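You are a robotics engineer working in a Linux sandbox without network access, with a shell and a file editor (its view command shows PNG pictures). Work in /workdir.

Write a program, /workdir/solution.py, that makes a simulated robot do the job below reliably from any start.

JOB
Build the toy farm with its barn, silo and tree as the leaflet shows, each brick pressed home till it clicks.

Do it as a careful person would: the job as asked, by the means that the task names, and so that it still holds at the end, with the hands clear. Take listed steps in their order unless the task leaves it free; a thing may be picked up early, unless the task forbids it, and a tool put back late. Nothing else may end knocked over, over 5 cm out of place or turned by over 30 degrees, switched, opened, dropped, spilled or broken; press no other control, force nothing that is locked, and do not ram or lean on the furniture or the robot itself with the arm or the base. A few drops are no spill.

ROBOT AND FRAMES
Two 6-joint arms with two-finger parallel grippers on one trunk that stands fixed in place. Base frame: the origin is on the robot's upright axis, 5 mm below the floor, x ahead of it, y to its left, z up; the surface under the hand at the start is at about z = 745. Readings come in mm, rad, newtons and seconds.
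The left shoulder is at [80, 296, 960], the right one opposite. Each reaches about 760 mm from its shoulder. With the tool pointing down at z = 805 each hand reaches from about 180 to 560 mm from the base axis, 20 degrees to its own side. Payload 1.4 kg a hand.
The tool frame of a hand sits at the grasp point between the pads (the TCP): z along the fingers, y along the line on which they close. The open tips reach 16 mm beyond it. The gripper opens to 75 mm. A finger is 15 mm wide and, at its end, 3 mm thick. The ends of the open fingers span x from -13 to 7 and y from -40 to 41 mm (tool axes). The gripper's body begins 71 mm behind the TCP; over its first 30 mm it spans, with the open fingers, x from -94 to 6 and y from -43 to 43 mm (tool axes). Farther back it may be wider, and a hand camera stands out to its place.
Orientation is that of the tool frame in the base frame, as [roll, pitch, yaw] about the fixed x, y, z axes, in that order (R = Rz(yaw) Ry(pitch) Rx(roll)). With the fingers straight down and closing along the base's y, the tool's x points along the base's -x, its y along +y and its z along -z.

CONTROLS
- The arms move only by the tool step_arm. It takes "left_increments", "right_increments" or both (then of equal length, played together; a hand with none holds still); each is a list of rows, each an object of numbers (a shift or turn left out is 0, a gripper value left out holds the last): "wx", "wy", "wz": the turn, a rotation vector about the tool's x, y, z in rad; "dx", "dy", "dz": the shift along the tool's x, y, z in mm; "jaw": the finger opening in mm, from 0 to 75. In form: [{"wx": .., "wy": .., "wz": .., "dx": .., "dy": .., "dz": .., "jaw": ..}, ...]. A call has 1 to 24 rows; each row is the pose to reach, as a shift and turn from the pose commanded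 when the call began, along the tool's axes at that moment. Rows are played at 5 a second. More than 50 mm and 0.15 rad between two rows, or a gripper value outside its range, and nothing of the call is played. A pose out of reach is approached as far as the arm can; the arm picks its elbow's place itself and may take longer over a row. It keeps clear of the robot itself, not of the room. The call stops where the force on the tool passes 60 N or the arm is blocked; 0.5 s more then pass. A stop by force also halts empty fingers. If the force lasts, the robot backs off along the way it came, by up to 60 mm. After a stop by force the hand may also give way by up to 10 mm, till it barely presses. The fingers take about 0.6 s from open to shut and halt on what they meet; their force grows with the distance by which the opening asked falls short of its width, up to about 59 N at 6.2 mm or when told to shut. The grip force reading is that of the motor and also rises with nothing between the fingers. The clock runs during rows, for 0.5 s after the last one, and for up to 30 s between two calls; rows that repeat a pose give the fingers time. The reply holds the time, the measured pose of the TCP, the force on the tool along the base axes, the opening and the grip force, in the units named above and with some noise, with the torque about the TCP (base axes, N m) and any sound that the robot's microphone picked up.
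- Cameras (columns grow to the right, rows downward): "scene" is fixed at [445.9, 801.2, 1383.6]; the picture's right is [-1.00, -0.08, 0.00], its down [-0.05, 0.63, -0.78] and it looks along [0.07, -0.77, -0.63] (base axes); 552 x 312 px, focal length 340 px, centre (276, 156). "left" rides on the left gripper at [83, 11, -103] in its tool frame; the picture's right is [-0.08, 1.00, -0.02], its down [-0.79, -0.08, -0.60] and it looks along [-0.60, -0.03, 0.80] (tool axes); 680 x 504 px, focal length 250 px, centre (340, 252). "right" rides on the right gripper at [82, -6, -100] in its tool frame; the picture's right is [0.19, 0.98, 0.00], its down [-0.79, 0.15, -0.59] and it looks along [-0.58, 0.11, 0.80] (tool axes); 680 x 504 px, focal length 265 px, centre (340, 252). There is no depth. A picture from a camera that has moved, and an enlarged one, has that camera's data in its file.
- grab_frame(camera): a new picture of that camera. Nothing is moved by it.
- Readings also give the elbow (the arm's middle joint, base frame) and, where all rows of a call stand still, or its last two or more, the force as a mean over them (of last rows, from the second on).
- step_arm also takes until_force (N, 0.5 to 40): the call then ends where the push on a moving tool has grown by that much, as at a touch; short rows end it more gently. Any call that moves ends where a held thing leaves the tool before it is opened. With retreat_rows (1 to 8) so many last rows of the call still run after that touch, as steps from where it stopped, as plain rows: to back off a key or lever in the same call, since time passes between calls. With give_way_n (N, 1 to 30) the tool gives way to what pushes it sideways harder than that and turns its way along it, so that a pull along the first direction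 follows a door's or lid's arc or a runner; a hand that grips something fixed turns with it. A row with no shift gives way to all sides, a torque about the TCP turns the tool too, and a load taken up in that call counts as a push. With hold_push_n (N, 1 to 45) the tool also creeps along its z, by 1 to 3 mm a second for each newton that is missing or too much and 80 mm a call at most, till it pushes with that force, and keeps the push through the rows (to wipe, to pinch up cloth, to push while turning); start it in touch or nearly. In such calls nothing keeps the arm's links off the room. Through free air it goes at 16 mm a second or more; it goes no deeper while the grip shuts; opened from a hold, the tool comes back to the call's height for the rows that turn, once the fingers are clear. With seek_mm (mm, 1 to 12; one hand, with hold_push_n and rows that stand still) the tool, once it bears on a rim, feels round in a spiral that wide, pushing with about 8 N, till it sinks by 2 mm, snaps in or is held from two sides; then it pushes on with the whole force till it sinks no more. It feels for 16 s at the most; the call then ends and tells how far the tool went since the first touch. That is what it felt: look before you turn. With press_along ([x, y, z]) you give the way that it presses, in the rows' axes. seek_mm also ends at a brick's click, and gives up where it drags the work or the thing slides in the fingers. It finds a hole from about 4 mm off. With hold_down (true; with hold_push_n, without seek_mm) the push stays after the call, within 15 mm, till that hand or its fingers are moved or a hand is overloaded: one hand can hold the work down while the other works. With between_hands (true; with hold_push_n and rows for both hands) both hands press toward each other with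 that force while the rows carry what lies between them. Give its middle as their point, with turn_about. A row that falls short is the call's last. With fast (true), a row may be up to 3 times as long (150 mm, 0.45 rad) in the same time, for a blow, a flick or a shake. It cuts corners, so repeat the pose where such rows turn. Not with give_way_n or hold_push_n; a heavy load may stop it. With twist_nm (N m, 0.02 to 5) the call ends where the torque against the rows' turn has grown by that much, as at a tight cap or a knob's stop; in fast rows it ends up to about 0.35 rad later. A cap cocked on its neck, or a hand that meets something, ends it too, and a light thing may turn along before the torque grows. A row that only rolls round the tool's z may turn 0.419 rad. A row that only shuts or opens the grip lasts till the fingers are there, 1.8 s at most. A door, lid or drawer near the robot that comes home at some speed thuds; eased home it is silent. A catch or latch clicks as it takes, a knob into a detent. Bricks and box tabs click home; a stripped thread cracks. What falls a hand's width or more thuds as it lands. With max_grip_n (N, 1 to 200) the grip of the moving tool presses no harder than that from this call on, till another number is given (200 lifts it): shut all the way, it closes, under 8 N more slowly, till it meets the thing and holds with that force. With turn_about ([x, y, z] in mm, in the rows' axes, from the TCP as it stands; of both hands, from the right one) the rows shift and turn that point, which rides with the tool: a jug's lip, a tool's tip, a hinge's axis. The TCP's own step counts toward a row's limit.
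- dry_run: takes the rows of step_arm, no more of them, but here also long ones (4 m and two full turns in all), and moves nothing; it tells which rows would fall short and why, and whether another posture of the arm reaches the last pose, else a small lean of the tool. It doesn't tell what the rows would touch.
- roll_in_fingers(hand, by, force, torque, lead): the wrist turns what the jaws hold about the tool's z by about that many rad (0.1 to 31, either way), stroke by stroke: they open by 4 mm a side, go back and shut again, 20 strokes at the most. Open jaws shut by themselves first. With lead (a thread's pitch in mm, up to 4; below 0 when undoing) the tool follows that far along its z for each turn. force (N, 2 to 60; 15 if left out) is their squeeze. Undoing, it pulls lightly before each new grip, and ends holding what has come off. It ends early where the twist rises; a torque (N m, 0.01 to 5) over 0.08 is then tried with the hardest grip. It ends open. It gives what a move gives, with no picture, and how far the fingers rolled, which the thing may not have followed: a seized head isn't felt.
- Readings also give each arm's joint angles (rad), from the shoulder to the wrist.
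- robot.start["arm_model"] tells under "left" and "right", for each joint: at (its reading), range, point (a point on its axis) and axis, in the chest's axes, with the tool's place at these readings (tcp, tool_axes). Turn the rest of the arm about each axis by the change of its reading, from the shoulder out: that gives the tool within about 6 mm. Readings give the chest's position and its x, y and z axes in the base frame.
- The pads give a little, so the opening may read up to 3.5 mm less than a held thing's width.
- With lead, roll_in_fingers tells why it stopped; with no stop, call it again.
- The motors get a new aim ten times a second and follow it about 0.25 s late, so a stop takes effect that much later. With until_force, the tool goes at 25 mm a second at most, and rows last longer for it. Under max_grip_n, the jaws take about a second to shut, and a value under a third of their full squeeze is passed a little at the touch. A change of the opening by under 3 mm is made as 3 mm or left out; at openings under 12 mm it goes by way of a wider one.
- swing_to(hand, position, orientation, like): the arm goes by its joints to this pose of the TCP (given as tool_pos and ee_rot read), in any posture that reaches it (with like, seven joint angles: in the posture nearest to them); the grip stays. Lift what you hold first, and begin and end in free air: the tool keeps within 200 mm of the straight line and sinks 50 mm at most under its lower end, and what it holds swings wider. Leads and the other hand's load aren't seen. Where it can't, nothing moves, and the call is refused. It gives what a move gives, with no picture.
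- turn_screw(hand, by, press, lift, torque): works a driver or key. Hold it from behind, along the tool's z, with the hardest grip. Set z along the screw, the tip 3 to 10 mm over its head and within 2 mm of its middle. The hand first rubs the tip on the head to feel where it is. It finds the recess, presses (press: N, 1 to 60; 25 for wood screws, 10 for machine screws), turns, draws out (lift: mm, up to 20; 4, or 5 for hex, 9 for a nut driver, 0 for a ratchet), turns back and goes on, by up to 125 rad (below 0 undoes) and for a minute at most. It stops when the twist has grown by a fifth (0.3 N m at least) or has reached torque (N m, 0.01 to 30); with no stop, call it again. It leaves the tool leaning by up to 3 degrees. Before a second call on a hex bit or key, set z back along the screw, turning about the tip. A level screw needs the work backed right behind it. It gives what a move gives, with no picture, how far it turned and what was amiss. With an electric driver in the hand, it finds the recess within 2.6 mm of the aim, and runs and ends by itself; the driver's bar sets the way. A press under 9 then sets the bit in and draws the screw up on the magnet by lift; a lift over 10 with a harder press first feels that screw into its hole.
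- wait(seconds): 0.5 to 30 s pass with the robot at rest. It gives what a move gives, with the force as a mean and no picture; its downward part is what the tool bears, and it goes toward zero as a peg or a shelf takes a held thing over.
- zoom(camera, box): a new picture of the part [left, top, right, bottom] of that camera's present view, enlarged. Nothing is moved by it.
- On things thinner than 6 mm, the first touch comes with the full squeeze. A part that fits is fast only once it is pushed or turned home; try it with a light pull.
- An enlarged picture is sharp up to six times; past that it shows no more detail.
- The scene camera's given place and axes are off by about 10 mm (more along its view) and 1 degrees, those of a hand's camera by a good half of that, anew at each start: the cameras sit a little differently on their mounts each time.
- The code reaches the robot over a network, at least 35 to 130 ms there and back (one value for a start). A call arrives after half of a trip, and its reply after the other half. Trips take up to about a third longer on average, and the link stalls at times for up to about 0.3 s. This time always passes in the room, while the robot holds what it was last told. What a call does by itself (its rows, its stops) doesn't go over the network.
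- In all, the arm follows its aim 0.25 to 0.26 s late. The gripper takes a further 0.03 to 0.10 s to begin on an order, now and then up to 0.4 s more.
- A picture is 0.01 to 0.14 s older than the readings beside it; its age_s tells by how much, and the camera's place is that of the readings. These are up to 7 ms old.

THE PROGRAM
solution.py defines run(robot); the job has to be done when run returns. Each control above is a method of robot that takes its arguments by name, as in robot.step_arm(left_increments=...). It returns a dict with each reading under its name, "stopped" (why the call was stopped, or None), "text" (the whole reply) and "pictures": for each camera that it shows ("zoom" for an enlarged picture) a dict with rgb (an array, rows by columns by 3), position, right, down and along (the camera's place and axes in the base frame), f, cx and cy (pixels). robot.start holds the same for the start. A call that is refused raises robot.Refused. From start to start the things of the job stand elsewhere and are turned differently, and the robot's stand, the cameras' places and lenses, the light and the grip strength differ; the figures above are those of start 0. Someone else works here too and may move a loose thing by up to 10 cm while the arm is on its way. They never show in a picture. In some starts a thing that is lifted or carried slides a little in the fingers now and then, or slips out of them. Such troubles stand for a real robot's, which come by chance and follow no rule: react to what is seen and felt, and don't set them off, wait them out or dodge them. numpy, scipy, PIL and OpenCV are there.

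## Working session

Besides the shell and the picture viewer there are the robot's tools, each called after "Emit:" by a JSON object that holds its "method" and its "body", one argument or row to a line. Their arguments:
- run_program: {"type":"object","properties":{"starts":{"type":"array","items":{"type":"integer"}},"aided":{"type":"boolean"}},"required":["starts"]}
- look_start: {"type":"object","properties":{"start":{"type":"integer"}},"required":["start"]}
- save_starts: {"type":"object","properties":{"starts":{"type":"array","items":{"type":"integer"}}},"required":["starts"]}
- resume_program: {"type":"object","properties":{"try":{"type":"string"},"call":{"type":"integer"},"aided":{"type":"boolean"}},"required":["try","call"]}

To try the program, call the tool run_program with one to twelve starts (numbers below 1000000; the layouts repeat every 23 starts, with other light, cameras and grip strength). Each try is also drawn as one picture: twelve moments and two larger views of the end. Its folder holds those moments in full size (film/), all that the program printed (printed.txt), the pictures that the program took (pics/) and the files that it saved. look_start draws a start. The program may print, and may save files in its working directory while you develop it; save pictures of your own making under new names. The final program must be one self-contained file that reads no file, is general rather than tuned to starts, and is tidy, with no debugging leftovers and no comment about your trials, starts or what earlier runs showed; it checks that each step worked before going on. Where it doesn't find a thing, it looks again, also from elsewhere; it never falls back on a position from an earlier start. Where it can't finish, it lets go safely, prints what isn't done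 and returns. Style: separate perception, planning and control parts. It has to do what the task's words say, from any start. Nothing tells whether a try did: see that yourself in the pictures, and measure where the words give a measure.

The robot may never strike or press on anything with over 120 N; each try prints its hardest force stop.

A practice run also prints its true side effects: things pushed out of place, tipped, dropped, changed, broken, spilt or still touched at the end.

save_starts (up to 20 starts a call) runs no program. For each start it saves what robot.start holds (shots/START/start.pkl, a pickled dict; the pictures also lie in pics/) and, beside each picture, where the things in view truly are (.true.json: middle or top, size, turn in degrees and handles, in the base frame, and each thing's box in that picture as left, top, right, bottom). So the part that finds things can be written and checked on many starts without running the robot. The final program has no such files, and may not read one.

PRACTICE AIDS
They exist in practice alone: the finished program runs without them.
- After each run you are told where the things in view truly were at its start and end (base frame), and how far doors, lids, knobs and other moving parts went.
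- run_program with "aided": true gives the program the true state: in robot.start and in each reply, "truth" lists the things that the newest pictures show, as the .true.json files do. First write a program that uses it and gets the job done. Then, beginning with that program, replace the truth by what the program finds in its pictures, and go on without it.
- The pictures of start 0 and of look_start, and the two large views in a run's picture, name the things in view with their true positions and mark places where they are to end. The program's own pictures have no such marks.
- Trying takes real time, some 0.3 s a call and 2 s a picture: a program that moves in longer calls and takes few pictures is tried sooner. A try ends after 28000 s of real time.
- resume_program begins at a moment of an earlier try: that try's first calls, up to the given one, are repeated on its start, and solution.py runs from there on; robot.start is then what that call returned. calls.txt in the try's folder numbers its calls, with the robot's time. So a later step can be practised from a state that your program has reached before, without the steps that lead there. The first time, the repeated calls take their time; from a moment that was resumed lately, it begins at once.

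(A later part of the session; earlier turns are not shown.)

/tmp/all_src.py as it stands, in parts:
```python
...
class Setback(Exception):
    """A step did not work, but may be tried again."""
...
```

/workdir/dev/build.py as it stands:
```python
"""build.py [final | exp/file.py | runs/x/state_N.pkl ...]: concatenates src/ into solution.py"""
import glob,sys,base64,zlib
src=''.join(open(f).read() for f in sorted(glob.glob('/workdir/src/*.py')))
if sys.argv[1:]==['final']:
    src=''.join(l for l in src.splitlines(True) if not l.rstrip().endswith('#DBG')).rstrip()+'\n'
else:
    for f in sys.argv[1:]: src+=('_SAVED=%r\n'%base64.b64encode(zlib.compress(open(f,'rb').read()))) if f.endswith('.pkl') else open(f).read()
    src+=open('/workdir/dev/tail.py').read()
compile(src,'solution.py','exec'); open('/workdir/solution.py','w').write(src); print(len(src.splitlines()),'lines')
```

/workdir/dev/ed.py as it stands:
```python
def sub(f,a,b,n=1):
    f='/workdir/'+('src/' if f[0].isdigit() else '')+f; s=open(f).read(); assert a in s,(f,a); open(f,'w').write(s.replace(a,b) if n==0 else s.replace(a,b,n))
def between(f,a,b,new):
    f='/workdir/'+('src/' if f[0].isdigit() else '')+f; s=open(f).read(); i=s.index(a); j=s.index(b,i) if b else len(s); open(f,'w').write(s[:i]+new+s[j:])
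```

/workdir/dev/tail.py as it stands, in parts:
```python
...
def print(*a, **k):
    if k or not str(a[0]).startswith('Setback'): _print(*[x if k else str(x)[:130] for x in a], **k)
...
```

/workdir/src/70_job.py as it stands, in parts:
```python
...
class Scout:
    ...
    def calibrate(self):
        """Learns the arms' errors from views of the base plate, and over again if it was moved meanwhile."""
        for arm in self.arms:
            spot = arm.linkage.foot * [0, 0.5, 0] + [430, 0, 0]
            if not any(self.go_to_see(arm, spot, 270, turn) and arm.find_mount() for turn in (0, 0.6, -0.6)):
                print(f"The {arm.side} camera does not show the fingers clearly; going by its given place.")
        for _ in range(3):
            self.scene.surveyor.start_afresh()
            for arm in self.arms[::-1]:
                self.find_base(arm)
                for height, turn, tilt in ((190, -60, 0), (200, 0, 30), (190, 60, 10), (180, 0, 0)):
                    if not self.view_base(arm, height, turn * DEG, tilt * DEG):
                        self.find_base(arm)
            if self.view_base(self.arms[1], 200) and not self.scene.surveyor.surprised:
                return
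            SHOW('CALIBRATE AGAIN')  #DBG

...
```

```bash
cd /workdir/dev && python - <<'EOF'
from ed import *
sub('70_job.py','''                print(f"The {arm.side} camera does not show the fingers clearly; going by its given place.")''','''                raise Setback(f"the {arm.side} camera does not show the fingers")''')
EOF
cd ..; for s in 205 207; do grep -n -B8 -A4 swing_to runs/043_start$s/calls.txt | tail -14; done; sed -n 1,200p src/60_planning.py
```

```text
--
750-750 971.6 s zoom
751-751 972.1 s zoom
752-752 972.5 s zoom
753-753 974.9 s step_arm
754-754 975.0 s zoom
755-755 975.7 s zoom
756-756 976.1 s zoom
757-757 980.0 s step_arm
758:758 980.9 s swing_to
759-759 981.7 s step_arm
760-760 982.9 s step_arm
761-761 988.7 s step_arm
762-762 988.8 s zoom
--
733-733 881.6 s step_arm
734-734 881.7 s zoom
735-735 883.6 s step_arm
736-736 884.5 s step_arm
737-737 885.8 s step_arm
738-738 887.0 s step_arm
739-739 894.5 s step_arm
740-740 898.8 s step_arm
741:741 899.6 s swing_to
742-742 900.7 s step_arm
743-743 901.9 s step_arm
744-744 908.4 s step_arm
745-745 908.5 s zoom
# ======================================================================================
# Planning
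# ======================================================================================

LEAST_SPARE = 8.0
EASY_SWING = 0.95
HOPELESS = 7.5
GRASP_TILTS = np.array([8, 0, 16, -10, 24, 32, 39]) * DEG
ROLL_TILTS = np.linspace(-48, 48, 13) * DEG
ROLLED_HANDS = np.array([hand_pose((0, 0, 0), 0, tilt) for tilt in np.arange(-180, 180, 3) * DEG])
STEEPEST_PRESS = 25 * DEG
HOVER = 42.0
SEAT_HOVER = 30.0
FINGER_ROOM = 18.0
TIGHT_ROOM = 8.0
EASY_REACH = 490.0
BETWEEN_ARMS = np.array([390.0, 0.0])
DRAG_HOVER = 25.0
HOOK = np.array([3.0, 0.0, 6.0])
STUD_GRIP = 3 * PITCH + 2 * STUD_RADIUS


@dataclass(eq=False)
class Grasp:
    """The grip frame in a piece's frame, the width between the fingers, and the piece's pose on a spot when put down."""
    grip: np.ndarray
    width: float
    tilt: float
    cost: float
    rest: np.ndarray
    room: float = FINGER_ROOM

    def opening(self, room=None):
        return min(self.width + (room or self.room), FULLY_OPEN)

    def fits(self, opening):
        return -3.5 < opening - self.width < 1.5

    @property
    def hover(self):
        """From how high above the grasp the camera sees the piece steeply enough."""
        return HOVER + max(0.0, self.tilt / DEG - 20) * 1.5

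    @property
    def grips_at_rest(self):
        """The grip frames that a spot has to allow: to put the piece down, and to roll it on if it is not upright yet."""
        grip = self.rest @ self.grip
        tilt = np.clip(np.arcsin(grip[0, 2]), -GRASP_TILTS[-2], GRASP_TILTS[-2])
        return [grip, hand_pose(UP * 12, 0, -tilt)][:1 + (lean_of(self.rest) > 60 * DEG)]


def grasps_of(shape):
    """All the ways to take an upright piece by two of its sides."""
    grasps = []
    turn = {"round": 15, "slope": 180}.get(shape.form, 90)
    depths = [(11.0, 0.0), (8.0, 1.0)] if shape.height > PLATE_HEIGHT else [(4.6, 0.0)]
    for heading, tilt, (depth, cost) in itertools.product(np.arange(0, 360, turn) * DEG, GRASP_TILTS, depths):
        width = 2 * shape.half[int(abs(np.cos(heading)) > 0.7)]
        if width > FULLY_OPEN - 10 or (shape is ROUND and cost):
            continue
        along = (depth / 2) * np.tan(tilt) * (tilt > 0) - depth / 6
        tip = direction(heading) * along + UP * (shape.height - depth + FINGER_FRONT * abs(np.sin(tilt)))
        tip[0] -= 2.0 * (shape is SLOPE)
        cost += ((tilt - GRASP_TILTS[0]) / (14 * DEG)) ** 2 + 1.5 * (width > 50)
        grasps.append(Grasp(hand_pose(tip, heading, tilt), width, tilt, cost, pose()))
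    return grasps


GRASPS = {shape: grasps_of(shape) for shape in set(SHAPES.values())}


def best_rest(arm, shape, grip, opening):
    """The cost of what is left to do once a gripped piece is let go on the table in the best pose, and that pose."""
    hand, rests = hand_points(opening, arm.mount), ROLLED_HANDS @ inverse(grip)
    centres = rests @ np.r_[shape.centre, 1]
    floors = (rests[:, 2, :3] @ shape.outline.T).min(1) + rests[:, 2, 3]
    # Once it is let go, the piece topples for as long as its centre sinks.
    ends = starts = np.arange(len(rests))
    for _ in range(len(rests) // 4):
        choices = ends[:, None] + [0, -1, 1]
        ends = choices[starts, np.take(centres[:, 2] - floors, choices, mode="wrap").argmin(1)]
    rolls_left = np.searchsorted((-0.9, 0.5), -np.take(rests[:, 2, 2], ends, mode="wrap"))
    costs = sum(3 * np.roll(rolls_left, by) for by in (-3, -1, 1, 3)) + 6 * np.arccos(rests[:, 2, 2].clip(-1, 1))
    costs += 0.03 * np.abs(ends - starts)
    costs[(ROLLED_HANDS[:, 2, :3] @ hand.T - 2 * hand_margins(hand)).min(1) < floors - 1] = np.inf
    best = costs.argmin()
    return costs[best], shifted(rests[best], -np.r_[centres[best, :2], floors[best]])


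def righting_grasps(arm, piece):
    """Ways to take a piece however it lies, and to roll it toward upright about the line between the fingers."""
    shape, axes = piece.shape, piece.place[:3, :3].T
    outline, centre = apply(piece.place, shape.outline), apply(piece.place, UP * shape.top / 2)
    core = apply(piece.place, shape.centre * [2, 1, 1])
    closings = list(zip(axes, [*2 * shape.half, shape.top]))
    if shape is ROUND:
        level = unit(np.cross(axes[2], UP + 0.01))
        closings[:2] = [(rotation(axes[2] * spin) @ level, 2 * shape.radius) for spin in np.arange(0, 180, 30) * DEG]
    grasps = []
    for (axis, width), sense in itertools.product(closings, (1, -1)):
        if abs(axis[2]) > 0.6 or width > FULLY_OPEN - 10:
            continue
        up = unit(UP - axis * axis[2])
        frame = pose(np.stack([np.cross(sense * axis, up), sense * axis, up], 1), core + axis * (axis @ (centre - core)))
        low = apply(inverse(frame), outline).min(0)
        holds = [(0, 6), (0, 1), (0, -2.5)] if shape.height > PLATE_HEIGHT else [(0, 6), (-0.6, 6), (0.6, 6)]
        for tilt, (ahead, depth) in itertools.product(ROLL_TILTS, holds[:1] if shape is ROUND and abs(axes[2, 2]) < 0.7 else holds):
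            tip = np.array([ahead * low[0] + max(depth, 1) * np.sin(tilt), 0, -depth * np.cos(tilt)])
            tip[2] = max(tip[2], low[2] + 1.8 + FINGER_FRONT * abs(np.sin(tilt)))
            grip = inverse(piece.place) @ frame @ hand_pose(tip, 0, tilt)
            cost, rest = best_rest(arm, shape, grip, width + FINGER_ROOM)
            cost += 2 * tilt ** 2 + 6 * abs(axis[2]) + abs(ahead) + (6 - depth) ** 2 / 16
            grasps += [Grasp(grip, width, tilt, cost, rest), Grasp(grip, width, tilt, cost + 6, rest, TIGHT_ROOM)]
    return [grasp for grasp in grasps if np.isfinite(grasp.cost)]


def reach_cost(arm, grips, lift=0.0, opening=FULLY_OPEN):
    """How awkward grip frames are for an arm, also when lifted; infinite where it can't or shouldn't go."""
    cost = 0.0
    for frames in (grips, raised(grips, lift))[:1 + bool(np.any(lift))]:
        angles, spare = arm.calibration.reach(frames)
        room = body_room(np.array([frames, arm.linkage.forward(angles)]), opening, arm.mount, arm.linkage.foot).min(0)
        strain = (20 / spare.clip(1)) ** 2 + (40 / room.clip(1)) ** 2
        cost = np.maximum(cost, np.where(np.minimum(spare, room) < LEAST_SPARE, np.inf, strain))
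    return cost + 0.15 * angles[..., 5] ** 2 + ((angles[..., 0] - EASY_SWING).clip(0) / 0.1) ** 2


def hand_margins(points):
    """The room to keep around points of the grip frame; their places are less sure the farther they are from the tips."""
    return 0.7 + 0.04 * norm(points[:, [0, 2]])


def hand_clearance(scene, arm, grips, opening, load=None, ignore=()):
    """The room that the hand, with the outline of its load, has in the tightest of some grip frames."""
    points = hand_points(opening, arm.mount)
    points = points if load is None else np.vstack([points, load])
    margins = np.tile(hand_margins(points), len(grips))
    points = np.vstack([apply(grip, points) for grip in grips])
    if (points[:, 2] - 2 * margins).min() < scene.table - 5:
        return -1.0
    return scene.clearance(points, margins, ignore)


def crowding_cost(scene, arm, grip, openings, ignore=()):
    """How tight it is for the hand to come straight down to a grip frame; infinite if it would touch."""
    grips = [raised(grip, height) for height in (0, 6, 14, 28)]
    room = min(hand_clearance(scene, arm, grips, opening, ignore=ignore) for opening in openings)
    return 4 / (room + 1) + mishap_cost(scene, grip) if room > 0 else np.inf


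def mishap_cost(scene, grip):
    """Makes a new try differ from those that failed."""
    gaps = [pose_gap(grip, mishap) for mishap in scene.mishaps]
    return sum(3 * np.exp(-(norm(gap[:2]) / 40) ** 2 - (norm(gap[3:]) / (25 * DEG)) ** 2) for gap in gaps)


def sight_cost(scene, arm, shape, place, grasp):
    """How much of a grasped piece the farm hides from the hand's camera; infinite if the robot's shelf hides it."""
    eye, points = (place @ grasp.grip @ arm.mount)[:3, 3], apply(raised(place, STUD_HEIGHT), shape.skin * [0.9, 0.9, 1])
    share = scene.behind_farm(points, eye, studs=False).mean()
    return np.inf if behind_shelf(points, eye).any() else 8 * share ** 2 / (1.01 - share)


def route(scene, arm, goal, opening):
    """Joint angles that take the hand to a grip frame: up, across no higher than needed, and down."""
    load = arm.load and apply(arm.load.in_hand, arm.load.piece.shape.skin)
    start, end = arm.angles, arm.calibration.angles(goal)
    count = int(max(np.abs(end - start).max() / 0.1, norm(goal[:3, 3] - arm.grip[:3, 3]) / 32)) + 2
    shares = np.linspace(0, 1, count + 1)
    shares = 0.6 * shares + 0.2 * (1 - np.cos(np.pi * shares))
    across = arm.calibration.grip(start + shares[:, None] * (end - start))
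    heights = across[[0, -1], 2, 3]
    for level in heights.max() + np.array([0, 12, 25, 45, 70, 100, 140]):
        across[:, 2, 3] = level
        up, down = (np.linspace(0, height - level, int(np.ceil((level - height) / 25)) + 1) for height in heights)
        grips = [raised(across[0], z) for z in up[-2::-1]] + list(across[1:]) + [raised(across[-1], z) for z in down[1:]]
        path = arm.calibration.angles(np.array(grips))
        ends = arm.calibration.angles(across)
        swept = arm.calibration.grip(np.linspace(ends[:-1], ends[1:], 3, endpoint=False).reshape(-1, 6))
        room = min(hand_clearance(scene, arm, swept, opening, load), body_room(swept, opening, arm.mount, arm.linkage.foot).min())
        if room > min(9, norm(goal[:2, 3] - arm.grip[:2, 3]) / 10):
            break
    return path


def vantage(scene, arm, point, height, turn=0.0, tilt=10 * DEG):
    """A grip frame from which the camera sees a point clear of the fingers, as like the one asked for as can be."""
    away = point - arm.linkage.foot
    options = sorted(itertools.product(np.arange(-90, 91, 15) * DEG, np.arange(-20, 46, 5) * DEG),
                     key=lambda option: abs(option[0] - turn) + 2 * abs(option[1] - tilt))
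    for turn, tilt in options:
        heading = np.arctan2(away[1], away[0]) + turn
        camera = point + height * (UP - direction(heading) * np.tan(tilt + 16 * DEG))
        grip = hand_pose(camera, heading, tilt) @ pose(None, -arm.mount[:3, 3])
        if camera[0] > SHELF_HALF[0] and np.isfinite(reach_cost(arm, grip)):
            if hand_clearance(scene, arm, [grip], FULLY_OPEN) > 10:
                return grip
    return None
```

```bash
cd /workdir && cat dev/tail.py | head -60; grep -h -B3 "out of reach" runs/0[34]*/trace.txt | cut -c1-400 | head -40
```

```text
# ---- development wrapper ----
import pickle as _pickle, traceback as _tb, time as _time
_LOG = []
_STATE = dict(call=0, clock=0.0)
_TRACE = open('trace.txt', 'w')
np.set_printoptions(suppress=True, linewidth=220, precision=1)
def DBG(tag, **data):
    if 'pic' in data:
        data['pic'] = {k: v for k, v in data['pic'].items() if k != 'rgb'}; data['truth'] = _STATE.pop('truth', None)
    _LOG.append(dict(tag=tag, call=_STATE['call'], clock=_STATE['clock'], **data))
def SHOW(*a):
    a = [round(float(x), 2) if isinstance(x, (float, np.floating)) else x for x in a]
    print(f"[{_STATE['call']} {_STATE['clock']:.0f}s]", *a, file=_TRACE, flush=True)
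def TW(T):
    t = pose_twist(T) if np.ndim(T) == 2 else np.array(T)
    return np.r_[t[:3], t[3:] / DEG]
def _shared():
    d = {f'shape{k}': v for k, v in dict(SHAPES, base=BASE).items()}
    d.update({f'step{i}': v for i, v in enumerate(DESIGN)})
    d.update({f'grasp{k}{i}': g for k, v in SHAPES.items() for i, g in enumerate(GRASPS[v])})
    d.update({f'class{k}': v for k, v in globals().items() if isinstance(v, type) and v.__module__ == Arm.__module__})
    return d
class _Pick(_pickle.Pickler):
    def persistent_id(s, o): return 'robot' if isinstance(o, _Proxy) else s.ids.get(id(o))
class _Unpick(_pickle.Unpickler):
    def persistent_load(s, k): return s.things[k]
def CHECK(builder, **more):
    with open(f"state_{_STATE['call']}.pkl", 'wb') as f:
        p = _Pick(f); p.ids = {id(v): k for k, v in _shared().items()}; p.dump(dict(builder=builder, call=_STATE['call'], **more))
def RESUME(robot):
    import io, base64, zlib
    u = _Unpick(io.BytesIO(zlib.decompress(base64.b64decode(_SAVED)))); u.things = dict(_shared(), robot=robot)
    d = u.load(); _STATE['call'] = d['call']
    return d
class _Proxy:
    def __init__(s, r): s._r = r; s.start = r.start; s.Refused = r.Refused
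    def __getattr__(s, name):
        def call(**kw):
            r = getattr(s._r, name)(**kw)
            _STATE['call'] += 1; _STATE['clock'] = r.get('clock', _STATE['clock'])
            if r.get('truth'): _STATE['truth'] = r['truth']
            extra = [l for l in r['text'].split('\n') if not l.startswith(('left_', 'right_', 'clock', 'chest', 'left joints', 'right joints', 'stops so'))]
            if extra and not r.get('pictures'): SHOW('  TEXT', name, extra)
            return r
        return call
_print = print
def print(*a, **k):
    if k or not str(a[0]).startswith('Setback'): _print(*[x if k else str(x)[:130] for x in a], **k)
_run = run
def run(robot):
    t = _time.time()
    try: _run(_Proxy(robot))
    except Exception:
        SHOW(_tb.format_exc()); _print('CRASH', _tb.format_exc()[-300:])
    finally:
        SHOW('real', _time.time() - t, 'cpu', _time.process_time())
        _pickle.dump(_LOG, open('log.pkl', 'wb'))
[1017 1364s]   press 18 [0.28, -0.06, -0.38, 0.13, 0.02, -0.02] [-1.8  1.5 16.9]
[1018 1366s]   released [-0.7  1.5 -1.1  0.4  0.1 -0.1] 39.7
[1021 1374s] DRAG green brick left [194.5 369.7 753.2] [80.  0.  0.] [-0.8 -0.  -0.6]
[1022 1377s]   TEXT step_arm ["left hand out of reach, approached as far as the arm can: row 14 (row 14: the arm would meet the robot's body; short by 1.0 mm and 0.087 rad)"]
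[1023 1378s] SETBACK the left arm did not get there: out of reach
[1027 1385s] DRAG green brick left [194.1 369.5 753.3] [80.  0.  0.] [-0.8 -0.  -0.6]
[1028 1389s]   TEXT step_arm ["left hand out of reach, approached as far as the arm can: row 14 (row 14: the arm would meet the robot's body; short by 2.0 mm and 0.157 rad)"]
[1029 1390s] SETBACK the left arm did not get there: out of reach
[1033 1396s] DRAG green brick left [194.6 369.8 753.1] [80.  0.  0.] [-0.8 -0.  -0.6]
[1034 1400s]   TEXT step_arm ["left hand out of reach, approached as far as the arm can: row 14 (row 14: the arm would meet the robot's body; short by 2.0 mm and 0.14 rad)"]
[1035 1400s] SETBACK the left arm did not get there: out of reach
[1039 1407s] DRAG green brick left [194.3 369.7 753.2] [80.  0.  0.] [-0.8 -0.  -0.6]
[1040 1411s]   TEXT step_arm ["left hand out of reach, approached as far as the arm can: row 14 (row 14: the arm would meet the robot's body; short by 2.0 mm and 0.122 rad)"]
[1041 1411s] SETBACK the left arm did not get there: out of reach
[1045 1418s] DRAG green brick left [194.2 369.8 753. ] [80.  0.  0.] [-0.7 -0.  -0.7]
[1046 1422s]   TEXT step_arm ["left hand out of reach, approached as far as the arm can: row 14 (row 14: the arm would meet the robot's body; short by 2.0 mm and 0.14 rad)"]
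[1047 1423s] SETBACK the left arm did not get there: out of reach
[1051 1429s] DRAG green brick left [194.5 369.8 753.1] [80.  0.  0.] [-0.8 -0.  -0.6]
[1052 1433s]   TEXT step_arm ["left hand out of reach, approached as far as the arm can: row 14 (row 14: the arm would meet the robot's body; short by 2.0 mm and 0.122 rad)"]
[1053 1434s] SETBACK the left arm did not get there: out of reach
[1057 1440s] DRAG green brick left [194.5 369.9 753.1] [80.  0.  0.] [-0.8 -0.  -0.6]
[1058 1444s]   TEXT step_arm ["left hand out of reach, approached as far as the arm can: row 14 (row 14: the arm would meet the robot's body; short by 1.0 mm and 0.087 rad)"]
[1059 1444s] SETBACK the left arm did not get there: out of reach
[1063 1451s] DRAG green brick left [194.2 369.8 753.2] [80.  0.  0.] [-0.8 -0.  -0.6]
[1064 1455s]   TEXT step_arm ["left hand out of reach, approached as far as the arm can: row 14 (row 14: the arm would meet the robot's body; short by 2.0 mm and 0.105 rad)"]
[1065 1456s] SETBACK the left arm did not get there: out of reach
[1069 1463s] DRAG green brick left [194.2 369.2 753.3] [80.  0.  0.] [-0.8 -0.  -0.6]
[1070 1466s]   TEXT step_arm ["left hand out of reach, approached as far as the arm can: row 14 (row 14: the arm would meet the robot's body; short by 2.0 mm and 0.14 rad)"]
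[1071 1467s] SETBACK the left arm did not get there: out of reach
[1075 1474s] DRAG green brick left [194.6 369.8 753. ] [80.  0.  0.] [-0.7 -0.  -0.7]
[1076 1477s]   TEXT step_arm ["left hand out of reach, approached as far as the arm can: row 14 (row 14: the arm would meet the robot's body; short by 2.0 mm and 0.14 rad)"]
[1077 1478s] SETBACK the left arm did not get there: out of reach
[1081 1484s] DRAG green brick left [194.6 369.5 753.2] [80.  0.  0.] [-0.8 -0.  -0.6]
[1082 1488s]   TEXT step_arm ["left hand out of reach, approached as far as the arm can: row 14 (row 14: the arm would meet the robot's body; short by 2.0 mm and 0.122 rad)"]
[1083 1489s] SETBACK the left arm did not get there: out of reach
[1087 1496s] DRAG green brick left [194.4 369.1 753.2] [80.  0.  0.] [-0.8 -0.  -0.6]
[1088 1499s]   TEXT step_arm ["left hand out of reach, approached as far as the arm can: row 14 (row 14: the arm would meet the robot's body; short by 2.0 mm and 0.105 rad)"]
[1089 1500s] SETBACK the left arm did not get there: out of reach
[1093 1507s] DRAG green brick left [194.9 369.9 753.3] [80.  0.  0.] [-0.8 -0.  -0.6]
[1094 1510s]   TEXT step_arm ["left hand out of reach, approached as far as the arm can: row 14 (row 14: the arm would meet the robot's body; short by 1.0 mm and 0.087 rad)"]
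```

```bash
cd /workdir && grep -c "out of reach" runs/0[34]*/trace.txt | grep -v ':0'; python dev/build.py
```

```text
runs/031_start121/trace.txt:48
runs/034_start144/trace.txt:44
2819 lines
```

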